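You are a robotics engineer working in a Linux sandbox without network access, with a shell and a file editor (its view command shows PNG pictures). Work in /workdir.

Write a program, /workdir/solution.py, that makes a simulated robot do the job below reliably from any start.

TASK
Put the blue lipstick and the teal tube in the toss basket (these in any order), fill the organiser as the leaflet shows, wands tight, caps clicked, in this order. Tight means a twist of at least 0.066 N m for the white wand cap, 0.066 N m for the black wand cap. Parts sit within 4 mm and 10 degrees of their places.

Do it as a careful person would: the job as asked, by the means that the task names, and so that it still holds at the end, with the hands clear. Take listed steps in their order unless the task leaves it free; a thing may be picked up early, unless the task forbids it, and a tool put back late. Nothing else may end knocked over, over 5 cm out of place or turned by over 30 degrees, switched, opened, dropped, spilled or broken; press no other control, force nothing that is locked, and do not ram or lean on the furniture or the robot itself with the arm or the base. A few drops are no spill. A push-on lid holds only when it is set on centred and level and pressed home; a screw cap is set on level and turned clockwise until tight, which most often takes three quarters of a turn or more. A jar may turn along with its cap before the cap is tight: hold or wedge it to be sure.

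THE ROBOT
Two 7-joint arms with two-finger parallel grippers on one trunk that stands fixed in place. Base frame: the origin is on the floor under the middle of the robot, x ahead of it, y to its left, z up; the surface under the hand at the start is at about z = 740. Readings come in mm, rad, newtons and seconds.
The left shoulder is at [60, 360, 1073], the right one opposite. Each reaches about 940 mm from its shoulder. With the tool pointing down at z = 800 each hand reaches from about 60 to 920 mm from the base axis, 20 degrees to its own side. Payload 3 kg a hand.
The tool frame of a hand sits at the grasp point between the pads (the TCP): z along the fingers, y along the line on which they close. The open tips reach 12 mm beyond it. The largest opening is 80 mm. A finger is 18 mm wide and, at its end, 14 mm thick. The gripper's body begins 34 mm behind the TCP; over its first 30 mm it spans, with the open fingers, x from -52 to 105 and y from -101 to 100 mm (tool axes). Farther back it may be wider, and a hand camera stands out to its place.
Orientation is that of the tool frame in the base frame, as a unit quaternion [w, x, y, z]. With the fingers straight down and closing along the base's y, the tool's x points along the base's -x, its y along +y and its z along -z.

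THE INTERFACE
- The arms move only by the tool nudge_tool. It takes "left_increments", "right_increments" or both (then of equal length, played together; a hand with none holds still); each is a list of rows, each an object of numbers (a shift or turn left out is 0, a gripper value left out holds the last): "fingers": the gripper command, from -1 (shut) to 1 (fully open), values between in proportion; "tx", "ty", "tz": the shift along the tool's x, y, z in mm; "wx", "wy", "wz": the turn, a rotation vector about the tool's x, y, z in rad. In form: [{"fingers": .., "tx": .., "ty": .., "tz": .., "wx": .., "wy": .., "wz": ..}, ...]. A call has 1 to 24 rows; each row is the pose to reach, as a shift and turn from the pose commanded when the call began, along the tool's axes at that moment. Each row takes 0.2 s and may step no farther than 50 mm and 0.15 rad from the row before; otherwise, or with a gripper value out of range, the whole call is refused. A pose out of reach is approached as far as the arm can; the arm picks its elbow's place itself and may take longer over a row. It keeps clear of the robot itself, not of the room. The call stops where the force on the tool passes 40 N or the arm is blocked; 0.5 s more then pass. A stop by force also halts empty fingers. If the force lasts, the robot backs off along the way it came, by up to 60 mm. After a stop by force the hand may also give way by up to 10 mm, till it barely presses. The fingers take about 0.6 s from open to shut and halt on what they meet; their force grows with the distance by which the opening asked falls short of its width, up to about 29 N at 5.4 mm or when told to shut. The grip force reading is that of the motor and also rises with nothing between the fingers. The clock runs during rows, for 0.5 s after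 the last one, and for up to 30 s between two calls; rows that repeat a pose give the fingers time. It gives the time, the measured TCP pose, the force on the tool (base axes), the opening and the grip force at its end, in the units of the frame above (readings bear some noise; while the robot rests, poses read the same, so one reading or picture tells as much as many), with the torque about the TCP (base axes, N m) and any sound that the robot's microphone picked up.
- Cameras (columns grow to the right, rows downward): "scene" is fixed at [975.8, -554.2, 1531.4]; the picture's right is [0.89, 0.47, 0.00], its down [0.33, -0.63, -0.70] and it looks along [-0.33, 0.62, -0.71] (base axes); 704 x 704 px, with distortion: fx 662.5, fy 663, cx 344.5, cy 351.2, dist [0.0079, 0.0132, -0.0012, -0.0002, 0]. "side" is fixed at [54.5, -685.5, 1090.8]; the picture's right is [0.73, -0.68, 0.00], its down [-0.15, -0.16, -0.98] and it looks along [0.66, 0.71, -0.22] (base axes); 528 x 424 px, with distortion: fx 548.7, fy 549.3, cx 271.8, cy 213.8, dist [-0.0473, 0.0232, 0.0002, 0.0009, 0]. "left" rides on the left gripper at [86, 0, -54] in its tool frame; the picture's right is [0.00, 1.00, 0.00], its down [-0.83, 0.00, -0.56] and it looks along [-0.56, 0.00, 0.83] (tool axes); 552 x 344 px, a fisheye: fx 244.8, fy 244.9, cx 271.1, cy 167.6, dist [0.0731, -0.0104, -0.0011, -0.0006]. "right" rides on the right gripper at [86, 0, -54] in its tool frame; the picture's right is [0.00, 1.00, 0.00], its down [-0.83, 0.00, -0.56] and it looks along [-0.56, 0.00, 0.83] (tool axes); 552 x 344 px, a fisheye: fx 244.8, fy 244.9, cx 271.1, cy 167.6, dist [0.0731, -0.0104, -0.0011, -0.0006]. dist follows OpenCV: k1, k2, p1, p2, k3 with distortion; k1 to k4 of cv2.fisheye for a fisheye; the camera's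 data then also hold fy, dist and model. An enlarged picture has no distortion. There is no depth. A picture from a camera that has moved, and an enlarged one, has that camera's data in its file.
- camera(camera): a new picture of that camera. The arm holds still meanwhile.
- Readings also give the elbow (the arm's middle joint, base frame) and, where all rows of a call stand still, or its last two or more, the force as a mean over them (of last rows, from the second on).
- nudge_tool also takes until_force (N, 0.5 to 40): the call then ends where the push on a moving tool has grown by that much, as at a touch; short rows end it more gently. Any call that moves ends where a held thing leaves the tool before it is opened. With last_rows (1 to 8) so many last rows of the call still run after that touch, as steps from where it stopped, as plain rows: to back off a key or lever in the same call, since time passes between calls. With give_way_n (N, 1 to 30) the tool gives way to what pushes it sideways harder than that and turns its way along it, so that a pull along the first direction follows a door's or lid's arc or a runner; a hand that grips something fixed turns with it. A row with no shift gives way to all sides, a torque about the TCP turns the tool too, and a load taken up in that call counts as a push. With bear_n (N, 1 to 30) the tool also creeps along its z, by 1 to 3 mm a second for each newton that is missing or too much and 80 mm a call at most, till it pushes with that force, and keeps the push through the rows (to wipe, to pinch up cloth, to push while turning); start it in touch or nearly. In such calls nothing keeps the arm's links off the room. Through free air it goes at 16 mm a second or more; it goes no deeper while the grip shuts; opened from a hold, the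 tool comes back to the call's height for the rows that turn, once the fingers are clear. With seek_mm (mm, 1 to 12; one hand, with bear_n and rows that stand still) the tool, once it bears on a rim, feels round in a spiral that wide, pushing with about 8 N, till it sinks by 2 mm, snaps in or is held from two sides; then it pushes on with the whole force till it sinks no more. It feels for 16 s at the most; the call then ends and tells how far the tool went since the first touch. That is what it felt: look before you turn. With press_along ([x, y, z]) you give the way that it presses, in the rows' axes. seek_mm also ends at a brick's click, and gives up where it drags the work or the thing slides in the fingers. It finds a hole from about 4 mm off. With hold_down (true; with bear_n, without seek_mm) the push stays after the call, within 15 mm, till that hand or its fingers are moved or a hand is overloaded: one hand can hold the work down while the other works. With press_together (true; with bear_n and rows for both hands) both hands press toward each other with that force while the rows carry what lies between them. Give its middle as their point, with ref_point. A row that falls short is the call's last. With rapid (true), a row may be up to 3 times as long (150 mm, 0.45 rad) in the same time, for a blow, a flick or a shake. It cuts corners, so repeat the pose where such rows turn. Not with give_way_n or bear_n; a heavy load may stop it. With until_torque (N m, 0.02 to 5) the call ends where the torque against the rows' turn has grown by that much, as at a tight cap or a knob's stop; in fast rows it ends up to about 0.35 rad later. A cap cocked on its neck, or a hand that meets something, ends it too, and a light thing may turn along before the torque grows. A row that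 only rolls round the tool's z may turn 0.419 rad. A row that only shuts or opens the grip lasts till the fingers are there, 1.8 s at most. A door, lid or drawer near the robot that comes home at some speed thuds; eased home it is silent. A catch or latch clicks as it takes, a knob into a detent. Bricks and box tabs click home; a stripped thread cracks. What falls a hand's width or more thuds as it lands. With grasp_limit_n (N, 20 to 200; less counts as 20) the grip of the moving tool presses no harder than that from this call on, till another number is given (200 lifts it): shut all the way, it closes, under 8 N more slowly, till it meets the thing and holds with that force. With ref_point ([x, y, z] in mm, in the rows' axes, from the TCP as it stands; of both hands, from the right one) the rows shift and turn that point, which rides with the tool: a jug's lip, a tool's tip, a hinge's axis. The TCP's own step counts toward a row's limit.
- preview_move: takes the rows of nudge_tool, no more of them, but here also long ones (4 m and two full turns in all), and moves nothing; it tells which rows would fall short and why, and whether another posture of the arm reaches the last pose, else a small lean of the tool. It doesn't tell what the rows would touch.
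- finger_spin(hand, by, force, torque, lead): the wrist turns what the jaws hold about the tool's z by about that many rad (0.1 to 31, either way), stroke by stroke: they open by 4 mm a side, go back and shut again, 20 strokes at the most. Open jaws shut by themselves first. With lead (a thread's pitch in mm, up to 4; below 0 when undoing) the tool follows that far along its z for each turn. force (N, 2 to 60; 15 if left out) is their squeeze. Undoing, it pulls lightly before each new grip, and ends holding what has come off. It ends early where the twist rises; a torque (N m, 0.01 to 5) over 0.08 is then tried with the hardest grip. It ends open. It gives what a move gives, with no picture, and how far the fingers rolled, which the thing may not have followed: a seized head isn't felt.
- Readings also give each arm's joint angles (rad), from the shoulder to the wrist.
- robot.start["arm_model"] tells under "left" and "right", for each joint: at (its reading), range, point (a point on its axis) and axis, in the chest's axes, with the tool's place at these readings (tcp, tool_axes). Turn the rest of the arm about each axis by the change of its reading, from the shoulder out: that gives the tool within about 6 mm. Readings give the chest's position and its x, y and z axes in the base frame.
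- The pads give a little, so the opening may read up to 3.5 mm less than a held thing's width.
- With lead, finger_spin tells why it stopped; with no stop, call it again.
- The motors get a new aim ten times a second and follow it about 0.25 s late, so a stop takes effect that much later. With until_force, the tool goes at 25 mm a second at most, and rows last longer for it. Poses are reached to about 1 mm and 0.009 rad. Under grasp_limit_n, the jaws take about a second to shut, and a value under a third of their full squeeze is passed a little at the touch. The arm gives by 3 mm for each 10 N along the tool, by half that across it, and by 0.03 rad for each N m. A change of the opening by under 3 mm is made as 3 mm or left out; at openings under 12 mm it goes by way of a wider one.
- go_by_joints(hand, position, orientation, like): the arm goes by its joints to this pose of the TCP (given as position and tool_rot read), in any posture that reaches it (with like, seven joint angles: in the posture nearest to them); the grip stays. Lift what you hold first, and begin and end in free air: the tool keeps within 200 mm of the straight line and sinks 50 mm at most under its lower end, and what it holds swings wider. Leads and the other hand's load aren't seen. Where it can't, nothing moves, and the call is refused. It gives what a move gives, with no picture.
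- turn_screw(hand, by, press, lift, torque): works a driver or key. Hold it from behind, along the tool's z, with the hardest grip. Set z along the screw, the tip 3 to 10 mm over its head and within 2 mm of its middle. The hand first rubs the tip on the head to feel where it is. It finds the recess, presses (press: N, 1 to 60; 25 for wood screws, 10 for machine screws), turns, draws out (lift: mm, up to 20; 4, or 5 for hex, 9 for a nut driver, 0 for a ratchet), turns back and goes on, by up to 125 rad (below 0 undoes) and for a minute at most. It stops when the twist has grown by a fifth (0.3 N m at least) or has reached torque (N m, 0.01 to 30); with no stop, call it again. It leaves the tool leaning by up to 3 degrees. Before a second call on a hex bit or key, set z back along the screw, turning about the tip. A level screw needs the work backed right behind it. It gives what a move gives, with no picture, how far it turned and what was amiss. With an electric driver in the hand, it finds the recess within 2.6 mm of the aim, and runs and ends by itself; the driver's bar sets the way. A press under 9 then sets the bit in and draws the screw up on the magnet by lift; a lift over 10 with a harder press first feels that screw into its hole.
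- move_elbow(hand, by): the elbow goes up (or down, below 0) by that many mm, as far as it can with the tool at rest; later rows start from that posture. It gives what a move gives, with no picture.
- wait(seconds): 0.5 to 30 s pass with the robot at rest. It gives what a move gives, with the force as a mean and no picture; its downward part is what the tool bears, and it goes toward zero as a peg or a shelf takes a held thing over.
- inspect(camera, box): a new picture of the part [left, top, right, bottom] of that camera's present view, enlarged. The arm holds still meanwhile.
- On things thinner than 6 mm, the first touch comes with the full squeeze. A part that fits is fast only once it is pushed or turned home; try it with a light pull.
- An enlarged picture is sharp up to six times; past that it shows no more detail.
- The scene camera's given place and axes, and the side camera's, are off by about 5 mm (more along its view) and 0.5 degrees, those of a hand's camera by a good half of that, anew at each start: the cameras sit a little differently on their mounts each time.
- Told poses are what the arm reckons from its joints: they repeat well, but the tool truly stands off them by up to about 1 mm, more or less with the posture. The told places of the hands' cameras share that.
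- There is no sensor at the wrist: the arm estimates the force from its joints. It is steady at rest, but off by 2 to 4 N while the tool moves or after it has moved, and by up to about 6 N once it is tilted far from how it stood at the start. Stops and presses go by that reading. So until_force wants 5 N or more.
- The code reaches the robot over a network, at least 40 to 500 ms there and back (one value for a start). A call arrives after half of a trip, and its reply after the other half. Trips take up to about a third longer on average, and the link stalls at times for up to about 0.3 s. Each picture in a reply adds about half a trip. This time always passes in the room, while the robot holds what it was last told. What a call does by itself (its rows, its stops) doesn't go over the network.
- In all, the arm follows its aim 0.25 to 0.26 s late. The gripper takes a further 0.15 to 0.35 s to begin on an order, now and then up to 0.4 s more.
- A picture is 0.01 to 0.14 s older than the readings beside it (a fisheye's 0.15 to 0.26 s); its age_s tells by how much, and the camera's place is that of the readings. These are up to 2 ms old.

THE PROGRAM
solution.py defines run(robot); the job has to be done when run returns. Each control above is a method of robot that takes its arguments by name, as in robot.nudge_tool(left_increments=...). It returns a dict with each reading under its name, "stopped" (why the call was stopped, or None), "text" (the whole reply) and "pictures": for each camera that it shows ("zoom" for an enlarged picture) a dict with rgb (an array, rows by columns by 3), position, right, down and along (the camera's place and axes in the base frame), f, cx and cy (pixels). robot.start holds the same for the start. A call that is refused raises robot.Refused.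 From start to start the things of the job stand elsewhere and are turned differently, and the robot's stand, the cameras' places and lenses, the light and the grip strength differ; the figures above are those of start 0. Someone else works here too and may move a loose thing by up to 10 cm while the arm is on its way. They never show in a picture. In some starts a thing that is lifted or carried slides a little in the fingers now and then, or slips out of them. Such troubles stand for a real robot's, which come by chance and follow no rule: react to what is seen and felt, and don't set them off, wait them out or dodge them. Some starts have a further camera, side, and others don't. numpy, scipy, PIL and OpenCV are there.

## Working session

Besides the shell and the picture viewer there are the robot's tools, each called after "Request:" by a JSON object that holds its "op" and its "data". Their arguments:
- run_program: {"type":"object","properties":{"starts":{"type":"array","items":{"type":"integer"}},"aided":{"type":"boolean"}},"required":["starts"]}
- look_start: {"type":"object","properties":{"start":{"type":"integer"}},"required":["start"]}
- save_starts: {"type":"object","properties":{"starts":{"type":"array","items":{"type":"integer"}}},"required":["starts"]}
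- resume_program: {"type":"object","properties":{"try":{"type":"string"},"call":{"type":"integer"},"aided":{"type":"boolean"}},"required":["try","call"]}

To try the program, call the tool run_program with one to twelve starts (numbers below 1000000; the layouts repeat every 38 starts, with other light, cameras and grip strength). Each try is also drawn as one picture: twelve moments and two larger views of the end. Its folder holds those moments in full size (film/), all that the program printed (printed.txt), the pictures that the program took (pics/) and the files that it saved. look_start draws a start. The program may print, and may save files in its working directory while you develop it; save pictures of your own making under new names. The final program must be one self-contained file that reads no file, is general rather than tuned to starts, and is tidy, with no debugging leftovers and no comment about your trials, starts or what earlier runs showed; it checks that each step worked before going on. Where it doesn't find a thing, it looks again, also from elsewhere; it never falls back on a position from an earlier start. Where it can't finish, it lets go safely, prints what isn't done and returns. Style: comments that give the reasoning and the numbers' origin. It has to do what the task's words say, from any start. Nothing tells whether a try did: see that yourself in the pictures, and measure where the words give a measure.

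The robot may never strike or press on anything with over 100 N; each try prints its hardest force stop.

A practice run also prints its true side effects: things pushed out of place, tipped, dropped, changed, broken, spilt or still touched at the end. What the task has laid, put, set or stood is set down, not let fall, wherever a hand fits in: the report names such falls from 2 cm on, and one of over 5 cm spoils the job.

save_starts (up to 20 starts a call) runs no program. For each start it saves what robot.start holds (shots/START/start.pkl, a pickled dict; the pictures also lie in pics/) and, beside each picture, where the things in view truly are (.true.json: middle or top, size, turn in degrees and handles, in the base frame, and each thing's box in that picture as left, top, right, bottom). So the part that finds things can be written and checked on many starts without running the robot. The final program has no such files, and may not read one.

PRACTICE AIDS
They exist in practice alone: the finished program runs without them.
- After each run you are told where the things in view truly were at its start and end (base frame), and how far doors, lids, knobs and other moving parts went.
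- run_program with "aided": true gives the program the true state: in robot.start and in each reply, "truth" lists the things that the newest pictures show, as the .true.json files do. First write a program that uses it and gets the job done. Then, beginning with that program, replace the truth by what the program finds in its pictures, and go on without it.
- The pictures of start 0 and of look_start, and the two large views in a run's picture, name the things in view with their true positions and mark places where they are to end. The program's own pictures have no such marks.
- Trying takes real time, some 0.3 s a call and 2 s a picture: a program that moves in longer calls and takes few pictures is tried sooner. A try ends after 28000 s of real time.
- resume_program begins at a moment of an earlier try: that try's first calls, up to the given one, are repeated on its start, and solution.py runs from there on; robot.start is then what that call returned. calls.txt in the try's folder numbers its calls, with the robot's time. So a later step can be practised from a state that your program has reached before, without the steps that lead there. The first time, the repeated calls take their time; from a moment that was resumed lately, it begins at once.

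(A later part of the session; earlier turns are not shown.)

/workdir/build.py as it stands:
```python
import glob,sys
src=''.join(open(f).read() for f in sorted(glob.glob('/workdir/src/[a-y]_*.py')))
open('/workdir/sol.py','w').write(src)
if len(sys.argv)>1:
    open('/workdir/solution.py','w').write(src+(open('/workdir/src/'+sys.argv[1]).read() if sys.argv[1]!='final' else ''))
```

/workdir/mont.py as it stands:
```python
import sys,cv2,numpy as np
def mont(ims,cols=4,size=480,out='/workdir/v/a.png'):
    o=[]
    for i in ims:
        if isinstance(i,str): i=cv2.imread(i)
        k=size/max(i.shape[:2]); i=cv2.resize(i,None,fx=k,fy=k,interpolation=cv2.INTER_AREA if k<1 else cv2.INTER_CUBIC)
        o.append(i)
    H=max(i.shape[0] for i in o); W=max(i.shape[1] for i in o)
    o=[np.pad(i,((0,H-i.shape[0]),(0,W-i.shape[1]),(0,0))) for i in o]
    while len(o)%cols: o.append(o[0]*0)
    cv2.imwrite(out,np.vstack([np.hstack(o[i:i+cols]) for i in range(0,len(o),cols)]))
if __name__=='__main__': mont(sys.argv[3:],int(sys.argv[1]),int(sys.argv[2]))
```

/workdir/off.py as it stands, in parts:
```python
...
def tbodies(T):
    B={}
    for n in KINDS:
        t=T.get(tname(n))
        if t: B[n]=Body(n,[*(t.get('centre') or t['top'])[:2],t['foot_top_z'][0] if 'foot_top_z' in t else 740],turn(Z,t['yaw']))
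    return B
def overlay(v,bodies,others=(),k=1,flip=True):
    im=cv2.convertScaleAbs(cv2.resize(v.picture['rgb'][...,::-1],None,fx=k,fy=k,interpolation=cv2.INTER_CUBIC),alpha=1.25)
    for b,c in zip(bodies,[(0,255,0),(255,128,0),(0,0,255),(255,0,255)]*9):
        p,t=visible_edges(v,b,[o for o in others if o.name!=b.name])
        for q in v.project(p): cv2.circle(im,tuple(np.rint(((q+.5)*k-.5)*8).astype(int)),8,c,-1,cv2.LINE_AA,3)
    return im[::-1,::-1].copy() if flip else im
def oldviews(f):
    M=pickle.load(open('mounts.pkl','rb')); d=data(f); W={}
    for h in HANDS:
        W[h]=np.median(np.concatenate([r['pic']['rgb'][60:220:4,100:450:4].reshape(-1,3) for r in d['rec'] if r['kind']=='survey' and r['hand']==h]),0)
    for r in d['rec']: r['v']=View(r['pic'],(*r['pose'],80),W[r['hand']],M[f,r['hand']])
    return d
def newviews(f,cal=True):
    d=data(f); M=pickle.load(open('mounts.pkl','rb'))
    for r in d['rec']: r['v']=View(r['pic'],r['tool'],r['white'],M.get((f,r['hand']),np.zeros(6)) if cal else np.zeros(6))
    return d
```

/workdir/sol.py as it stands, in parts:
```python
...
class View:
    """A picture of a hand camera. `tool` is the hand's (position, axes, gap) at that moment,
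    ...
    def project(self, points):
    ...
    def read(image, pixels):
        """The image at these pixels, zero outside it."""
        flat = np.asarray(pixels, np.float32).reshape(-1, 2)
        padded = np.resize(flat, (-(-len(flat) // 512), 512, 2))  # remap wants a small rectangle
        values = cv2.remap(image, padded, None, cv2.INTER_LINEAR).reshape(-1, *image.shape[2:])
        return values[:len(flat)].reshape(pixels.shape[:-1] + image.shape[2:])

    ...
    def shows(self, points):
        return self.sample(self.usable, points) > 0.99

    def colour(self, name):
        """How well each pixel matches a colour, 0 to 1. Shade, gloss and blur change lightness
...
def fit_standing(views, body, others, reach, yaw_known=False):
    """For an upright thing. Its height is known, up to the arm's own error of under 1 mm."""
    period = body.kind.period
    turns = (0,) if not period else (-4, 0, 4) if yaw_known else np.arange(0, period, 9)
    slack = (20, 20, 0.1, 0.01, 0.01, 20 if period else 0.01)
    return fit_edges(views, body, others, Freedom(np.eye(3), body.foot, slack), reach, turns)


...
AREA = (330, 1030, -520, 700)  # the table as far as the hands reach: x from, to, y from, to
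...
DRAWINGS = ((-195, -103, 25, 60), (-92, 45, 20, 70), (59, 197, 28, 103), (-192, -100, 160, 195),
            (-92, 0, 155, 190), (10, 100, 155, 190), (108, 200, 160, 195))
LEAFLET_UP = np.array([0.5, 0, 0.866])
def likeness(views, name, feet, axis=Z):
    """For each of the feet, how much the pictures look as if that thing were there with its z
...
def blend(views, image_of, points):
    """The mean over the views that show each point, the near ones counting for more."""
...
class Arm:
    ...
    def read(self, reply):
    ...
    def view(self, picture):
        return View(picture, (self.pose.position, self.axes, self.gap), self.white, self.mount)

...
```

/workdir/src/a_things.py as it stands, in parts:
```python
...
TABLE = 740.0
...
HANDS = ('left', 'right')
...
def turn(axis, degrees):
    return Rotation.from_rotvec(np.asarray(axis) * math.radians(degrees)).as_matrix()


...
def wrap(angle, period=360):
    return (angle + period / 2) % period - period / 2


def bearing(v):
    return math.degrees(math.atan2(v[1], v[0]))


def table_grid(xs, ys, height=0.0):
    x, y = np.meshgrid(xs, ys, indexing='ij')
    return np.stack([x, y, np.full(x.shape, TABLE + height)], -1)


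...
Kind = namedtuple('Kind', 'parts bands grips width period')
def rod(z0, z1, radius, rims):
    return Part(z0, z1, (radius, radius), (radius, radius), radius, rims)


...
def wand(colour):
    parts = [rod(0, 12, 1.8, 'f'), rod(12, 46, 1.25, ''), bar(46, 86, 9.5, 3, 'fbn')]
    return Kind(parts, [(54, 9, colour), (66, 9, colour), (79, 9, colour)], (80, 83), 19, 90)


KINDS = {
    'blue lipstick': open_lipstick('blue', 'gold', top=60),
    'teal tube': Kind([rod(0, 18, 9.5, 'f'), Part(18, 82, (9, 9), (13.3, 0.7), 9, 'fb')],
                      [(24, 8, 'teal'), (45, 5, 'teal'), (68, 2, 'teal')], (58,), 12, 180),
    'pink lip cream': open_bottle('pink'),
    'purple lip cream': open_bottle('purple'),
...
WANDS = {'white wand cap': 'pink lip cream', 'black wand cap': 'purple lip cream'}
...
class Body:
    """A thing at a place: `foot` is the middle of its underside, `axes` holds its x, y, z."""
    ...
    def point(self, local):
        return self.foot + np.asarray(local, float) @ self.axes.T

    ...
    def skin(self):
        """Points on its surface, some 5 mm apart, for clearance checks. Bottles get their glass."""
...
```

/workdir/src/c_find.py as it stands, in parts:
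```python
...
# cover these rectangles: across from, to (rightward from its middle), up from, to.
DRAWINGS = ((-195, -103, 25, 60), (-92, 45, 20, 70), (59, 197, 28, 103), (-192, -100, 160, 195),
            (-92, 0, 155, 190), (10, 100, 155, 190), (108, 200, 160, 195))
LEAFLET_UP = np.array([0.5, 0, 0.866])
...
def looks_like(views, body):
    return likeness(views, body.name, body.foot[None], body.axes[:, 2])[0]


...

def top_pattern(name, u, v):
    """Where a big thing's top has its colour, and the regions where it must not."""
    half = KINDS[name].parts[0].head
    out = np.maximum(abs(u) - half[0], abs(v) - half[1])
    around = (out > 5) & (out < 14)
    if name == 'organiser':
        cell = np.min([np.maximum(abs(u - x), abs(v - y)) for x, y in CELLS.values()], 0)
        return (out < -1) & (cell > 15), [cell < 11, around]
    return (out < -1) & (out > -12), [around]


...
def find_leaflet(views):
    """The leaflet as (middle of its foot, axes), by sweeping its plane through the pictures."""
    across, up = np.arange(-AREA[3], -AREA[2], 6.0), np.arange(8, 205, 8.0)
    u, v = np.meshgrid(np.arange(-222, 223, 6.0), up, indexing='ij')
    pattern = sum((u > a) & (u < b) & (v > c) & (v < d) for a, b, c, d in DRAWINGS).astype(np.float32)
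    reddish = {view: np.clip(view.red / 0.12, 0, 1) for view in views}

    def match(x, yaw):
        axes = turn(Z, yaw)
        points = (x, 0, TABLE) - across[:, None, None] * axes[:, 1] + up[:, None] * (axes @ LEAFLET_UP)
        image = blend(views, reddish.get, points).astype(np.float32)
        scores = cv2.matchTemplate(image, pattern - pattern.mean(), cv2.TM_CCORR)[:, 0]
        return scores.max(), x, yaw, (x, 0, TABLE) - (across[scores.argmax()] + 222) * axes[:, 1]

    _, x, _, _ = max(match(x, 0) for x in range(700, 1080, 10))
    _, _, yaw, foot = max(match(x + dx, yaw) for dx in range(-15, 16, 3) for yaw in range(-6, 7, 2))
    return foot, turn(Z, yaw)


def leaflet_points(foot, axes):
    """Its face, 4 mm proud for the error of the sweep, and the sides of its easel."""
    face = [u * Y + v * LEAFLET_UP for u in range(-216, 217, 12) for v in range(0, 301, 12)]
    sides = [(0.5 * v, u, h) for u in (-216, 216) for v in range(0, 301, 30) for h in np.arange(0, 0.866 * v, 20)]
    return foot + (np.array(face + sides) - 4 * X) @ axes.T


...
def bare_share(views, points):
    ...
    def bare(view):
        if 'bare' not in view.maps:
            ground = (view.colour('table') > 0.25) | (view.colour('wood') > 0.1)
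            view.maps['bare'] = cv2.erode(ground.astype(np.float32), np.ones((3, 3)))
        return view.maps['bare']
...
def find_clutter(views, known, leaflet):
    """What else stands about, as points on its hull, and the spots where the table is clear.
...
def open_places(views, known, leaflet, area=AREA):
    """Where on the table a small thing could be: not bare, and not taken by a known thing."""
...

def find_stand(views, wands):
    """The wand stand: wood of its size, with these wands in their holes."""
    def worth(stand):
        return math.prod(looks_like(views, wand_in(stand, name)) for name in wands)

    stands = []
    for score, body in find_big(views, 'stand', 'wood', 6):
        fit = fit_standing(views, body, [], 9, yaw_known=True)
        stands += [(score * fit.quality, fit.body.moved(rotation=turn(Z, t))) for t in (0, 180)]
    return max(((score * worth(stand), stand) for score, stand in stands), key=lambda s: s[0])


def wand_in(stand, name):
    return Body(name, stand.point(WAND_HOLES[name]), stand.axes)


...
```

```bash
cd /workdir && export OMP_NUM_THREADS=1 && cat > t12.py <<'EOF'
from off import *
def leaf(views,mode):
    across, up = np.arange(-AREA[3], -AREA[2], 6.0), np.arange(8, 205, 8.0)
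    u, v = np.meshgrid(np.arange(-222, 223, 6.0), up, indexing='ij')
    pattern = sum((u > a) & (u < b) & (v > c) & (v < d) for a, b, c, d in DRAWINGS).astype(np.float32)
    reddish = {view: np.clip(view.red / 0.12, 0, 1) for view in views}
    def match(x, yaw):
        axes = turn(Z, yaw)
        points = (x, 0, TABLE) - across[:, None, None] * axes[:, 1] + up[:, None] * (axes @ LEAFLET_UP)
        image = blend(views, reddish.get, points).astype(np.float32)
        scores = cv2.matchTemplate(image, pattern, cv2.TM_CCOEFF_NORMED)[:, 0]
        return scores.max(), x, yaw, (x, 0, TABLE) - (across[scores.argmax()] + 222) * axes[:, 1],image[scores.argmax():scores.argmax()+75]
    S=[match(x, 0) for x in range(700, 1080, 10)]
    _, x, _, foot,_ = max(S,key=lambda m:m[0])
    q, _, yaw, foot,im = max((match(x + dx, yaw) for dx in range(-15, 16, 3) for yaw in range(-6, 7, 1)),key=lambda m:m[0])
    return q,foot,yaw,max(s[0] for s in S if abs(s[1]-x)>40)
def focus(views,foot,yaw):
    u,v=np.meshgrid(np.arange(-200,201,3.),np.arange(10,280,3.),indexing='ij')
    def sharp(dx,yaw):
        a=turn(Z,yaw); P=foot+dx*X+u[...,None]*a[:,1]+v[...,None]*(a@LEAFLET_UP)
        im=blend(views,lambda w:w.light,P).astype(np.float32)
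        return (cv2.GaussianBlur(im,(0,0),.8)-cv2.GaussianBlur(im,(0,0),3)).std()
    return max((sharp(dx,y),dx,y) for dx in range(-21,22,3) for y in range(-8,9,2))
ims=[]
for f in sorted(glob.glob('runs/013*')):
    d=newviews(f); V=[r['v'] for r in d['rec'] if r['kind']=='survey']
    q,foot,yaw,q2=leaf(V,0); t=time.time(); F=focus(V,foot,yaw)
    print(f[-2:],round(q,2),round(q2,2),foot,yaw,F,time.time()-t)
    u,v=np.meshgrid(np.arange(240,-241,-1.),np.arange(320,-20,-1.)); a=turn(Z,F[2]); P=foot+F[1]*X+u[...,None]*a[:,1]+v[...,None]*(a@LEAFLET_UP)
    ims.append(np.clip(np.stack([blend(V,lambda w:w.rgb[...,c].copy(),P) for c in (2,1,0)],-1)*190,0,255).astype(np.uint8))
mont(ims,4,400)
EOF
python build.py && python t12.py
```

```text
41 0.75 0.27 [815.9  -2.  740. ] -3 (np.float32(0.12141441), -15, 0) 1.8526151180267334
43 0.68 0.31 [882.55 -26.   740.  ] -1 (np.float32(0.12123339), -12, 0) 1.9711368083953857
45 0.57 0.25 [929.09 201.51 740.  ] -4 (np.float32(0.10401512), -15, -2) 1.8184905052185059
47 0.75 0.25 [827.63  51.87 740.  ] -4 (np.float32(0.1142132), -9, -2) 1.824697732925415
54 0.68 0.26 [936.42 183.89 740.  ] -2 (np.float32(0.10503315), -12, 0) 1.8716964721679688
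57 0.68 0.28 [883.07  87.95 740.  ] -2 (np.float32(0.10532115), -12, 0) 1.9830467700958252
63 0.72 0.32 [880.18 117.84 740.  ] -3 (np.float32(0.10550116), -12, 0) 1.8337244987487793
66 0.72 0.35 [934.15  21.97 740.  ] -3 (np.float32(0.093994886), -3, -2) 1.7735867500305176
70 0.7 0.36 [873.56  93.77 740.  ] -4 (np.float32(0.10586381), -6, 0) 1.8185014724731445
73 0.71 0.33 [880.98  75.9  740.  ] -3 (np.float32(0.11298051), -9, 0) 1.903529405593872
```

View /workdir/v/a.png

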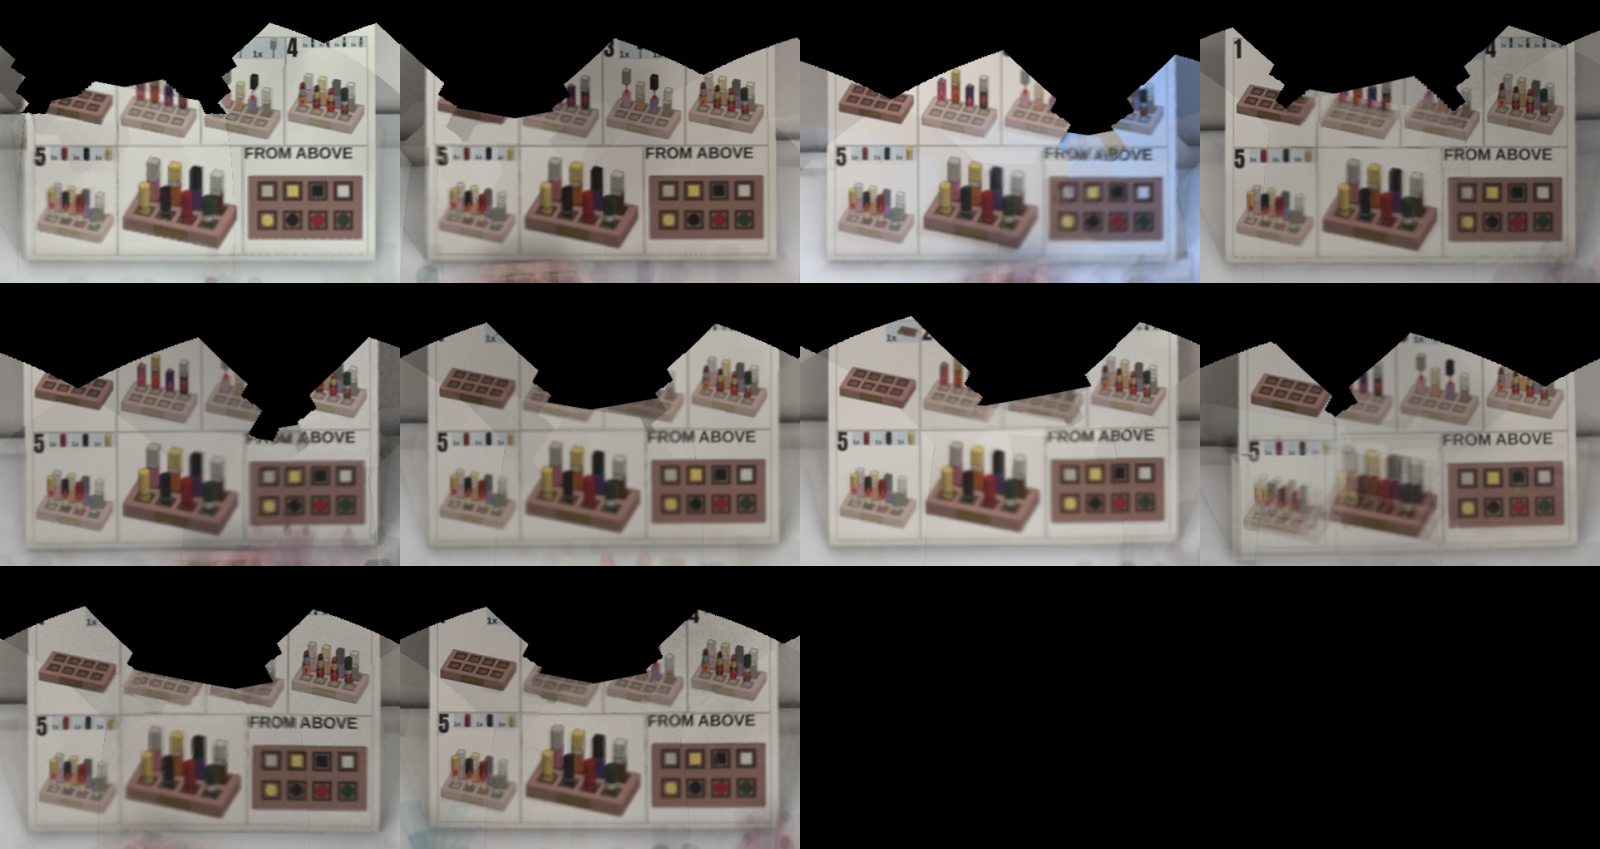

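```bash
cd /workdir && export OMP_NUM_THREADS=1 && python - <<'EOF'
import re
s=open('src/c_find.py').read()
s=s.replace("""DRAWINGS = ((-195, -103, 25, 60), (-92, 45, 20, 70), (59, 197, 28, 103), (-192, -100, 160, 195),
            (-92, 0, 155, 190), (10, 100, 155, 190), (108, 200, 160, 195))""","""DRAWINGS = ((-192, -110, 36, 68), (-90, 43, 30, 84), (58, 196, 34, 108), (-194, -105, 178, 212),
            (-88, -6, 176, 208), (14, 96, 176, 208), (114, 196, 176, 208))""")
s=s.replace("np.arange(8, 205, 8.0)","np.arange(8, 225, 8.0)")
s=s.replace("cv2.matchTemplate(image, pattern - pattern.mean(), cv2.TM_CCORR)","cv2.matchTemplate(image, pattern, cv2.TM_CCOEFF_NORMED)")
s=s.replace("for yaw in range(-6, 7, 2))","for yaw in range(-4, 5))")
a=s.index("def find_stand("); b=s.index("def wand_in(")
s=s[:a]+'''def fit_stand(views, stand, others, reach):
    """Fits the stand by its own edges; the quality also counts the two wands in their holes."""
    wands = [wand_in(stand, name) for name in WANDS]
    fit = fit_standing(views, stand, others + wands, reach, yaw_known=True)
    caps = [fit_standing(views, wand_in(fit.body, name), [fit.body] + wands, 3, yaw_known=True) for name in WANDS]
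    return fit._replace(quality=math.prod(f.quality for f in caps + [fit]) ** (1 / 3))


def find_stand(views, feet):
    """The wand stand as (score, body). A black cap over wood marks one end; the wood tells which
    way it runs from there; and since other things have these colours too, the edges decide."""
    def wood(points):
        return blend(views, lambda view: view.colour('wood'), points)

    score = blend(views, lambda view: view.colour('black'), feet + 82 * Z) * wood(feet + 25 * Z)
    inside = [(x, y, z) for x in (-33, -11, 11, 33) for y in (-12, 12) for z in (15, 45)]
    found = []
    for _ in range(4):
        end = feet[score.argmax()]
        score = score * (np.linalg.norm(feet - end, axis=1) > 50)
        stands = [Body('stand', end + shift - turn(Z, yaw) @ (22.5 * X), turn(Z, yaw))
                  for yaw in range(0, 360, 6) for shift in table_grid((-6, 0, 6), (-6, 0, 6), -TABLE).reshape(-1, 3)]
        stand = stands[wood(np.array([s.point(inside) for s in stands])).mean(1).argmax()]
        fit = fit_stand(views, stand, [], 9)
        found.append((fit.quality * looks_like(views, wand_in(fit.body, 'white wand cap')) ** 0.25, fit.body))
    print([(round(f[0],2),f[1].foot[:2].round()) for f in found])
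    return max(found, key=lambda f: f[0])


'''+s[b:]
open('src/c_find.py','w').write(s)
EOF
cat > t13.py <<'EOF'
from off import *
for f in sorted(glob.glob('runs/013*'))+sorted(glob.glob('runs/011*')):
    d=newviews(f) if '013' in f else oldviews(f); B=tbodies(d['T']); V=[r['v'] for r in d['rec'] if r['kind']=='survey']
    t0=time.time(); L=find_leaflet(V); t1=time.time()
    w=B['white wand cap']; st=Body('stand',w.point((22.5,0,-12)),w.axes)
    feet=open_places(V,[B['organiser'],B['basket']],L)
    q,b=find_stand(V,feet)
    print(f[-2:],L[0][:2].round(),round(bearing(L[1][:,0])),'stand %.2f'%q,(b.foot-st.foot).round(1),round(wrap(b.yaw-st.yaw),1),round(t1-t0,1),round(time.time()-t1,1))
EOF
python build.py && python t13.py
```

```text
[(np.float64(0.24), array([711., 660.])), (np.float64(0.28), array([601., 642.])), (np.float64(0.2), array([630., 622.])), (np.float64(0.32), array([840., 661.]))]
41 [800.  -2.] 0 stand 0.32 [140.8 876.7  -0. ] -158.4 0.9 13.2
[(np.float64(0.18), array([665., 618.])), (np.float64(0.13), array([681., 581.])), (np.float64(0.65), array([ 752., -181.])), (np.float64(0.1), array([886., 624.]))]
43 [870. -26.] -1 stand 0.65 [ 0.4  0.5 -0.1] -3.8 0.9 13.0
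[(np.float64(0.13), array([814., 676.])), (np.float64(0.51), array([816., -40.])), (np.float64(0.1), array([819., 681.])), (np.float64(0.11), array([817., 665.]))]
45 [913. 207.] -4 stand 0.51 [-0.8  1.  -0.1] -4.1 0.9 13.3
[(np.float64(0.19), array([629., 655.])), (np.float64(0.3), array([594., 671.])), (np.float64(0.59), array([ 711., -146.])), (np.float64(0.13), array([ 942., -539.]))]
47 [819.  52.] -3 stand 0.59 [-2.6 -1.7 -0. ] 3.1 0.9 15.8
[(np.float64(0.19), array([715., 717.])), (np.float64(0.12), array([798., 634.])), (np.float64(0.13), array([817., 627.])), (np.float64(0.12), array([1016., -482.]))]
54 [920. 184.] 0 stand 0.19 [-137.1  791.4    0. ] 22.9 1.1 14.9
[(np.float64(0.2), array([678., 674.])), (np.float64(0.15), array([673., 681.])), (np.float64(0.1), array([778., 601.])), (np.float64(0.24), array([766., 567.]))]
57 [869.  88.] -1 stand 0.24 [ -2.1 668.4  -0. ] -153.0 1.0 12.8
[(np.float64(0.21), array([681., 675.])), (np.float64(0.61), array([ 796., -154.])), (np.float64(0.19), array([769., 568.])), (np.float64(0.24), array([772., 566.]))]
63 [866. 118.] -1 stand 0.61 [-0.2  0.7  0. ] 0.2 0.9 12.9
[(np.float64(0.25), array([735., 624.])), (np.float64(0.2), array([698., 634.])), (np.float64(0.53), array([ 791., -204.])), (np.float64(0.19), array([826., 510.]))]
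66 [917.  16.] 0 stand 0.53 [-1.3 -1.3  0.1] -0.9 0.8 13.2
[(np.float64(0.21), array([677., 673.])), (np.float64(0.53), array([757., -78.])), (np.float64(0.17), array([776., 580.])), (np.float64(0.14), array([ 979., -534.]))]
70 [862.  88.] -1 stand 0.53 [ 1.4  0.7 -0. ] 1.5 0.9 13.1
[(np.float64(0.17), array([678., 653.])), (np.float64(0.28), array([642., 678.])), (np.float64(0.12), array([ 983., -514.])), (np.float64(0.16), array([770., 603.]))]
73 [865.  76.] -1 stand 0.28 [-117.2  800.    -0. ] 160.3 0.9 13.9
[(np.float64(0.24), array([723., 688.])), (np.float64(0.12), array([815., 575.])), (np.float64(0.11), array([816., 601.])), (np.float64(0.25), array([764., -15.]))]
40 [911.  28.] -2 stand 0.25 [-5.  -8.3 -0. ] 15.2 0.6 10.9
[(np.float64(0.19), array([643., 593.])), (np.float64(0.22), array([680., 576.])), (np.float64(0.06), array([760., 458.])), (np.float64(0.05), array([873., 617.]))]
43 [876. -26.] -3 stand 0.22 [-71.5 757.5  -0. ] 0.9 0.7 10.5
[(np.float64(0.29), array([812., 657.])), (np.float64(0.58), array([818., -41.])), (np.float64(0.35), array([819., -39.])), (np.float64(0.25), array([ 812., -418.]))]
45 [919. 202.] -4 stand 0.58 [ 1.7  0.2 -0. ] -4.4 0.8 10.0
[(np.float64(0.1), array([816., 634.])), (np.float64(0.22), array([723., 720.])), (np.float64(0.09), array([812., 635.])), (np.float64(0.56), array([816., -66.]))]
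46 [923. 160.] -2 stand 0.56 [-1.9 -0.8 -0. ] 4.4 0.8 10.2
[(np.float64(0.21), array([721., 721.])), (np.float64(0.14), array([806., 619.])), (np.float64(0.19), array([842., -86.])), (np.float64(0.28), array([855., -79.]))]
54 [920. 184.] -1 stand 0.28 [ 3.3 -4.5  0. ] -47.0 0.6 9.2
[(np.float64(0.19), array([719., 636.])), (np.float64(0.18), array([717., 625.])), (np.float64(0.22), array([810., 505.])), (np.float64(0.1), array([798., 532.]))]
60 [916.  88.] -2 stand 0.22 [ -2.2 691.9   0. ] -85.2 0.6 9.2
[(np.float64(0.17), array([720., 650.])), (np.float64(0.19), array([723., 625.])), (np.float64(0.1), array([812., 530.])), (np.float64(0.22), array([ 804., -204.]))]
62 [920.  -2.] -3 stand 0.22 [-6.7 -2.1 -0. ] 32.1 0.7 9.9
[(np.float64(0.16), array([723., 623.])), (np.float64(0.13), array([813., 524.])), (np.float64(0.11), array([796., 529.])), (np.float64(0.18), array([724., 645.]))]
66 [925.  22.] -4 stand 0.18 [-68.4 847.    0. ] 178.5 0.7 9.9
[(np.float64(0.19), array([722., 671.])), (np.float64(0.16), array([814., 586.])), (np.float64(0.34), array([ 817., -129.])), (np.float64(0.1), array([815., 594.]))]
67 [898.  58.] -2 stand 0.34 [-0.4 -1.8 -0. ] 28.9 0.7 9.3
[(np.float64(0.14), array([718., 636.])), (np.float64(0.17), array([718., 606.])), (np.float64(0.09), array([815., 530.])), (np.float64(0.64), array([ 848., -173.]))]
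71 [892. 118.] -4 stand 0.64 [-1.9 -0.4 -0. ] -2.5 0.7 9.4
[(np.float64(0.16), array([718., 648.])), (np.float64(0.17), array([717., 622.])), (np.float64(0.23), array([815., 508.])), (np.float64(0.11), array([808., 529.]))]
72 [921.  34.] -2 stand 0.23 [  4.9 653.6   0. ] -86.1 0.7 9.2
[(np.float64(0.11), array([660., 607.])), (np.float64(0.24), array([680., 589.])), (np.float64(0.09), array([874., 646.])), (np.float64(0.17), array([ 754., -219.]))]
74 [806. -68.] 2 stand 0.24 [-88.1 804.8  -0. ] -7.8 0.7 9.4
```

```bash
cd /workdir && export OMP_NUM_THREADS=1 && cat > t14.py <<'EOF'
from off import *
ims=[]
for f in sorted(glob.glob('runs/013*'))+sorted(glob.glob('runs/011*'))[:4]:
    d=newviews(f) if '013' in f else oldviews(f); B=tbodies(d['T']); V=[r['v'] for r in d['rec'] if r['kind']=='survey']
    L=find_leaflet(V)
    w=B['white wand cap']; st=Body('stand',w.point((22.5,0,-12)),w.axes); bw=wand_in(st,'black wand cap')
    feet=open_places(V,[B['organiser'],B['basket']],L)
    wood=blend(V, lambda view: view.colour('wood'), feet+25*Z)
    sol.KINDS['mark']=Kind([rod(0,86,9.5,'')],[(62,9,'black'),(72,9,'black'),(82,9,'black')],(),0,0)
    out=f[-2:]
    for sc in (likeness(V,'black wand cap',feet+12*Z)*wood, likeness(V,'mark',feet+12*Z)*wood):
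        dd=np.linalg.norm((feet-bw.foot)[:,:2],axis=1); i=np.argmax(sc*(dd<15)); j=np.argmax(sc*(dd>40))
        out+=' | true %.2f (%.0f off, wood %.2f) false %.2f at %s'%(sc[i],dd[i],wood[i],sc[j],feet[j,:2])
    print(out)
    v=min(V,key=lambda v:np.linalg.norm(v.eye-st.foot-[-150,0,300])); c=v.project(st.point((0,0,50))).astype(int)*4
    im=overlay(v,[],[],4,False); ims.append(im[max(c[1]-160,0):c[1]+160,c[0]-160:c[0]+160][::-1,::-1])
mont(ims,7,220)
EOF
python t14.py
```

```text
41 | true 0.00 (983 off, wood 0.00) false 0.17 at [612. 593.] | true 0.00 (983 off, wood 0.00) false 0.17 at [618. 590.]
43 | true 0.08 (13 off, wood 0.35) false 0.12 at [663. 545.] | true 0.18 (8 off, wood 0.60) false 0.15 at [663. 641.]
45 | true 0.04 (8 off, wood 0.15) false 0.06 at [798. 674.] | true 0.05 (7 off, wood 0.20) false 0.06 at [798. 638.]
47 | true 0.08 (10 off, wood 0.59) false 0.18 at [627. 638.] | true 0.12 (9 off, wood 0.62) false 0.20 at [618. 638.]
54 | true 0.00 (673 off, wood 0.01) false 0.31 at [723. 689.] | true 0.00 (673 off, wood 0.01) false 0.28 at [723. 686.]
57 | true 0.00 (594 off, wood 0.00) false 0.27 at [669. 641.] | true 0.00 (594 off, wood 0.00) false 0.38 at [681. 641.]
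63 | true 0.15 (15 off, wood 0.66) false 0.22 at [675. 638.] | true 0.15 (15 off, wood 0.66) false 0.32 at [681. 641.]
66 | true 0.07 (3 off, wood 0.38) false 0.16 at [732. 587.] | true 0.13 (5 off, wood 0.38) false 0.25 at [729. 587.]
70 | true 0.14 (13 off, wood 0.38) false 0.24 at [672. 638.] | true 0.14 (13 off, wood 0.38) false 0.37 at [681. 641.]
73 | true 0.00 (574 off, wood 0.08) false 0.16 at [681. 641.] | true 0.00 (574 off, wood 0.08) false 0.26 at [681. 641.]
40 | true 0.00 (661 off, wood 0.04) false 0.42 at [717. 641.] | true 0.00 (661 off, wood 0.04) false 0.39 at [714. 638.]
43 | true 0.00 (236 off, wood 0.00) false 0.23 at [660. 545.] | true 0.00 (236 off, wood 0.00) false 0.28 at [660. 545.]
45 | true 0.00 (667 off, wood 0.05) false 0.07 at [801. 641.] | true 0.00 (667 off, wood 0.05) false 0.09 at [801. 641.]
46 | true 0.00 (652 off, wood 0.04) false 0.40 at [720. 695.] | true 0.00 (652 off, wood 0.04) false 0.37 at [717. 692.]
```

View /workdir/v/a.png

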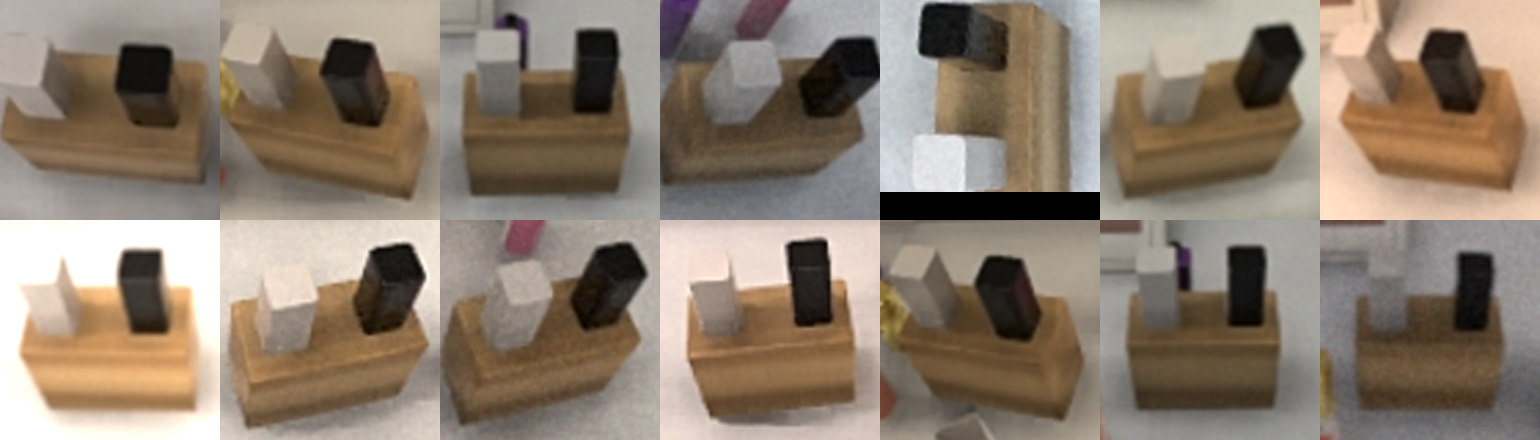

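```bash
cd /workdir && export OMP_NUM_THREADS=1 && sed -i "s/    feet=open_places(V,\[B\['organiser'\],B\['basket'\]\],L)/    feet=table_grid(np.arange(AREA[0],AREA[1],3.),np.arange(AREA[2],AREA[3],3.)).reshape(-1,3)/" t14.py && python t14.py
```

```text
41 | true 0.14 (2 off, wood 0.55) false 0.23 at [624. 593.] | true 0.20 (5 off, wood 0.53) false 0.23 at [639. 593.]
43 | true 0.19 (2 off, wood 0.80) false 0.21 at [672. 548.] | true 0.32 (2 off, wood 0.80) false 0.17 at [672. 545.]
45 | true 0.04 (8 off, wood 0.15) false 0.16 at [819. 659.] | true 0.05 (7 off, wood 0.20) false 0.21 at [816. 659.]
47 | true 0.18 (14 off, wood 0.61) false 0.26 at [627. 641.] | true 0.26 (6 off, wood 0.64) false 0.23 at [639. 644.]
54 | true 0.48 (2 off, wood 0.84) false 0.31 at [723. 689.] | true 0.61 (2 off, wood 0.84) false 0.30 at [816. 656.]
57 | true 0.22 (8 off, wood 0.66) false 0.30 at [669. 644.] | true 0.34 (4 off, wood 0.66) false 0.38 at [681. 641.]
63 | true 0.17 (11 off, wood 0.66) false 0.30 at [672. 641.] | true 0.26 (5 off, wood 0.77) false 0.32 at [681. 641.]
66 | true 0.15 (14 off, wood 0.64) false 0.26 at [738. 593.] | true 0.26 (5 off, wood 0.80) false 0.31 at [732. 590.]
70 | true 0.24 (3 off, wood 0.63) false 0.26 at [684. 647.] | true 0.37 (3 off, wood 0.63) false 0.37 at [681. 641.]
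73 | true 0.18 (6 off, wood 0.64) false 0.23 at [687. 647.] | true 0.25 (3 off, wood 0.63) false 0.26 at [684. 644.]
40 | true 0.35 (1 off, wood 0.89) false 0.42 at [717. 641.] | true 0.59 (5 off, wood 0.92) false 0.39 at [714. 638.]
43 | true 0.29 (3 off, wood 0.90) false 0.34 at [669. 548.] | true 0.48 (4 off, wood 0.91) false 0.28 at [660. 545.]
45 | true 0.42 (1 off, wood 0.87) false 0.18 at [819. 656.] | true 0.65 (1 off, wood 0.87) false 0.20 at [810. 692.]
46 | true 0.38 (4 off, wood 0.69) false 0.40 at [720. 695.] | true 0.52 (2 off, wood 0.71) false 0.37 at [717. 692.]
```

```bash
cd /workdir && export OMP_NUM_THREADS=1 && python - <<'EOF'
s=open('src/c_find.py').read()
a=s.index("def find_stand("); b=s.index("def wand_in(")
s=s[:a]+'''def find_stand(views, near):
    """The wand stand as (score, body). A black cap over wood marks one end, and the wood tells
    which way it runs from there. Other things have these colours too, so places close to the
    point `near` are tried first, and the edges decide."""
    def wood(points):
        return blend(views, lambda view: view.colour('wood'), points)

    feet = table_grid(np.arange(*AREA[:2], 3.0), np.arange(*AREA[2:], 3.0)).reshape(-1, 3)
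    score = likeness(views, 'black wand cap', feet + 12 * Z) * wood(feet + 25 * Z)
    score /= 1 + (np.linalg.norm(feet - near, axis=1) / 300) ** 2
    inside = [(x, y, z) for x in (-33, -11, 11, 33) for y in (-12, 12) for z in (15, 45)]
    found = []
    for _ in range(3):
        end = feet[score.argmax()]
        score *= np.linalg.norm(feet - end, axis=1) > 50
        stands = [Body('stand', end + (x, y, 0) - turn(Z, yaw) @ (22.5 * X), turn(Z, yaw))
                  for yaw in range(0, 360, 6) for x in (-6, 0, 6) for y in (-6, 0, 6)]
        stand = stands[wood(np.array([s.point(inside) for s in stands])).mean(1).argmax()]
        found.append(fit_stand(nearest(views, end), stand, [], 9))
    print([(round(f[1],2),f[0].foot[:2].round()) for f in found])
    return max(found, key=lambda f: f.quality)


'''+s[b:]
s=s.replace('''def top_pattern(''','''def nearest(views, point, count=4):
    """The views that show the point from closest."""
    return sorted(views, key=lambda view: (not view.shows(point), np.linalg.norm(view.eye - point)))[:count]


def top_pattern(''')
s=s.replace("""            ground = (view.colour('table') > 0.25) | (view.colour('wood') > 0.1)
            view.maps['bare'] = cv2.erode(ground.astype(np.float32), np.ones((3, 3)))""","""            wood = cv2.blur(view.colour('wood'), (5, 5)) > 0.1  # wide stretches of it are the next table
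            ground = cv2.morphologyEx(wood.astype(np.float32), cv2.MORPH_OPEN, np.ones((61, 61)))
            view.maps['bare'] = cv2.erode(np.maximum(ground, view.colour('table') > 0.25), np.ones((3, 3)))""")
open('src/c_find.py','w').write(s)
s=open('src/a_things.py').read()
s=s.replace("return Kind(parts, [(54, 9, colour), (66, 9, colour), (79, 9, colour)], (80, 83), 19, 90)","return Kind(parts, [(62, 9, colour), (72, 9, colour), (82, 9, colour)], (80, 83), 19, 90)")
open('src/a_things.py','w').write(s)
s=open('off.py').read()
s=s.replace("""    for r in d['rec']: r['v']=View(r['pic'],r['tool'],r['white'],""","""    W={h:np.median(np.concatenate([r['pic']['rgb'][60:220:4,100:450:4].reshape(-1,3) for r in d['rec'] if r['kind']=='survey' and r['hand']==h]),0) for h in HANDS}
    for r in d['rec']: r['v']=View(r['pic'],r['tool'],W[r['hand']],""")
open('off.py','w').write(s)
EOF
cat > t13.py <<'EOF'
from off import *
ims=[]
for f in sorted(glob.glob('runs/013*'))+sorted(glob.glob('runs/011*'))[:5]:
    d=newviews(f) if '013' in f else oldviews(f); B=tbodies(d['T']); V=[r['v'] for r in d['rec'] if r['kind']=='survey']
    t0=time.time(); L=find_leaflet(V); t1=time.time()
    w=B['white wand cap']; st=Body('stand',w.point((22.5,0,-12)),w.axes)
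    b,q,_=find_stand(V,B['organiser'].foot)
    print(f[-2:],L[0][:2].round(),round(bearing(L[1][:,0])),'stand %.2f'%q,(b.foot-st.foot).round(1),round(wrap(b.yaw-st.yaw),1),round(t1-t0,1),round(time.time()-t1,1))
    if len(ims)>=6: continue
    K=list(B.values())+[st]
    C,free=find_clutter(V,K,L)
    im=np.full((480,840,3),255,np.uint8); px=lambda p:(int((850-p[1])*.58),int((1140-p[0])*.58))
    for p in free: cv2.circle(im,px(p),1,(0,200,0),-1)
    for p in C[np.argsort(C[:,2])]: cv2.circle(im,px(p),3,(int(255-(p[2]-740)*.9),0,int((p[2]-740)*.9)),-1)
    for p in np.vstack([leaflet_points(*L)]+[b.skin() for b in K]): cv2.circle(im,px(p),1,(0,0,0),-1)
    ims.append(im)
mont(ims[:6],2,800)
EOF
python build.py && python t13.py
```

```text
[(np.float64(0.67), array([ 699., -214.])), (np.float64(0.41), array([826.,  57.])), (np.float64(0.34), array([619., 623.]))]
41 [800.  -2.] 0 stand 0.67 [0.4 1.5 0. ] -4.6 0.9 4.4
[(np.float64(0.74), array([ 752., -180.])), (np.float64(0.4), array([923.,  22.])), (np.float64(0.35), array([683., 583.]))]
43 [870. -26.] -1 stand 0.74 [ 0.5  0.9 -0. ] -3.9 1.0 4.9
[(np.float64(0.75), array([814., -41.])), (np.float64(0.35), array([978., 233.])), (np.float64(0.42), array([817., 686.]))]
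45 [915. 202.] -3 stand 0.75 [-2.8  0.3 -0. ] 2.4 1.1 5.3
[(np.float64(0.71), array([ 715., -146.])), (np.float64(0.42), array([864.,  78.])), (np.float64(0.37), array([622., 672.]))]
47 [819.  52.] -3 stand 0.71 [ 2.  -1.1 -0. ] -1.4 1.2 5.4
[(np.float64(0.77), array([850., -77.])), (np.float64(0.38), array([974., 214.])), (np.float64(0.33), array([813., 637.]))]
54 [920. 184.] 0 stand 0.77 [-1.5 -2.3  0. ] -0.1 1.2 5.5
[(np.float64(0.68), array([ 767., -101.])), (np.float64(0.39), array([678., 673.])), (np.float64(0.37), array([929., 132.]))]
57 [869.  88.] -1 stand 0.68 [-1.9  0.6 -0. ] -2.2 1.0 5.0
[(np.float64(0.71), array([ 796., -154.])), (np.float64(0.43), array([916., 148.])), (np.float64(0.37), array([681., 675.]))]
63 [866. 118.] -1 stand 0.71 [0.2 0.6 0. ] -0.5 1.1 4.4
[(np.float64(0.43), array([949.,  63.])), (np.float64(0.69), array([ 791., -203.])), (np.float64(0.32), array([734., 623.]))]
66 [920.  16.] 0 stand 0.69 [-1.2 -0.7  0. ] -1.1 0.9 4.5
[(np.float64(0.63), array([753., -79.])), (np.float64(0.43), array([923., 142.])), (np.float64(0.39), array([677., 673.]))]
70 [862.  88.] -1 stand 0.63 [-2.9  0.  -0. ] -5.4 1.1 4.5
[(np.float64(0.71), array([ 757., -119.])), (np.float64(0.47), array([915., 111.])), (np.float64(0.37), array([681., 657.]))]
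73 [868.  76.] -1 stand 0.71 [-2.4  3.   0. ] -1.5 0.9 4.3
[(np.float64(0.75), array([768.,  -7.])), (np.float64(0.44), array([724., 669.])), (np.float64(0.42), array([819., 599.]))]
40 [911.  28.] -2 stand 0.75 [-0.9 -1.1  0. ] -1.6 0.6 3.7
[(np.float64(0.75), array([ 752., -180.])), (np.float64(0.27), array([766., 496.])), (np.float64(0.36), array([680., 576.]))]
43 [876. -26.] -3 stand 0.75 [0.7 0.9 0. ] -1.1 0.6 4.2
[(np.float64(0.68), array([818., -42.])), (np.float64(0.44), array([974., 260.])), (np.float64(0.33), array([824., 669.]))]
45 [919. 202.] -4 stand 0.68 [ 1.6 -0.2 -0. ] -5.9 0.7 4.1
[(np.float64(0.45), array([824., -67.])), (np.float64(0.31), array([721., 722.])), (np.float64(0.35), array([817., 647.]))]
46 [923. 160.] -2 stand 0.45 [ 5.5 -1.3 -0. ] -16.0 0.7 4.4
[(np.float64(0.66), array([851., -77.])), (np.float64(0.35), array([710., 715.])), (np.float64(0.44), array([812., 628.]))]
54 [920. 184.] -1 stand 0.66 [-1.1 -2.6  0.1] -4.9 0.7 4.4
```

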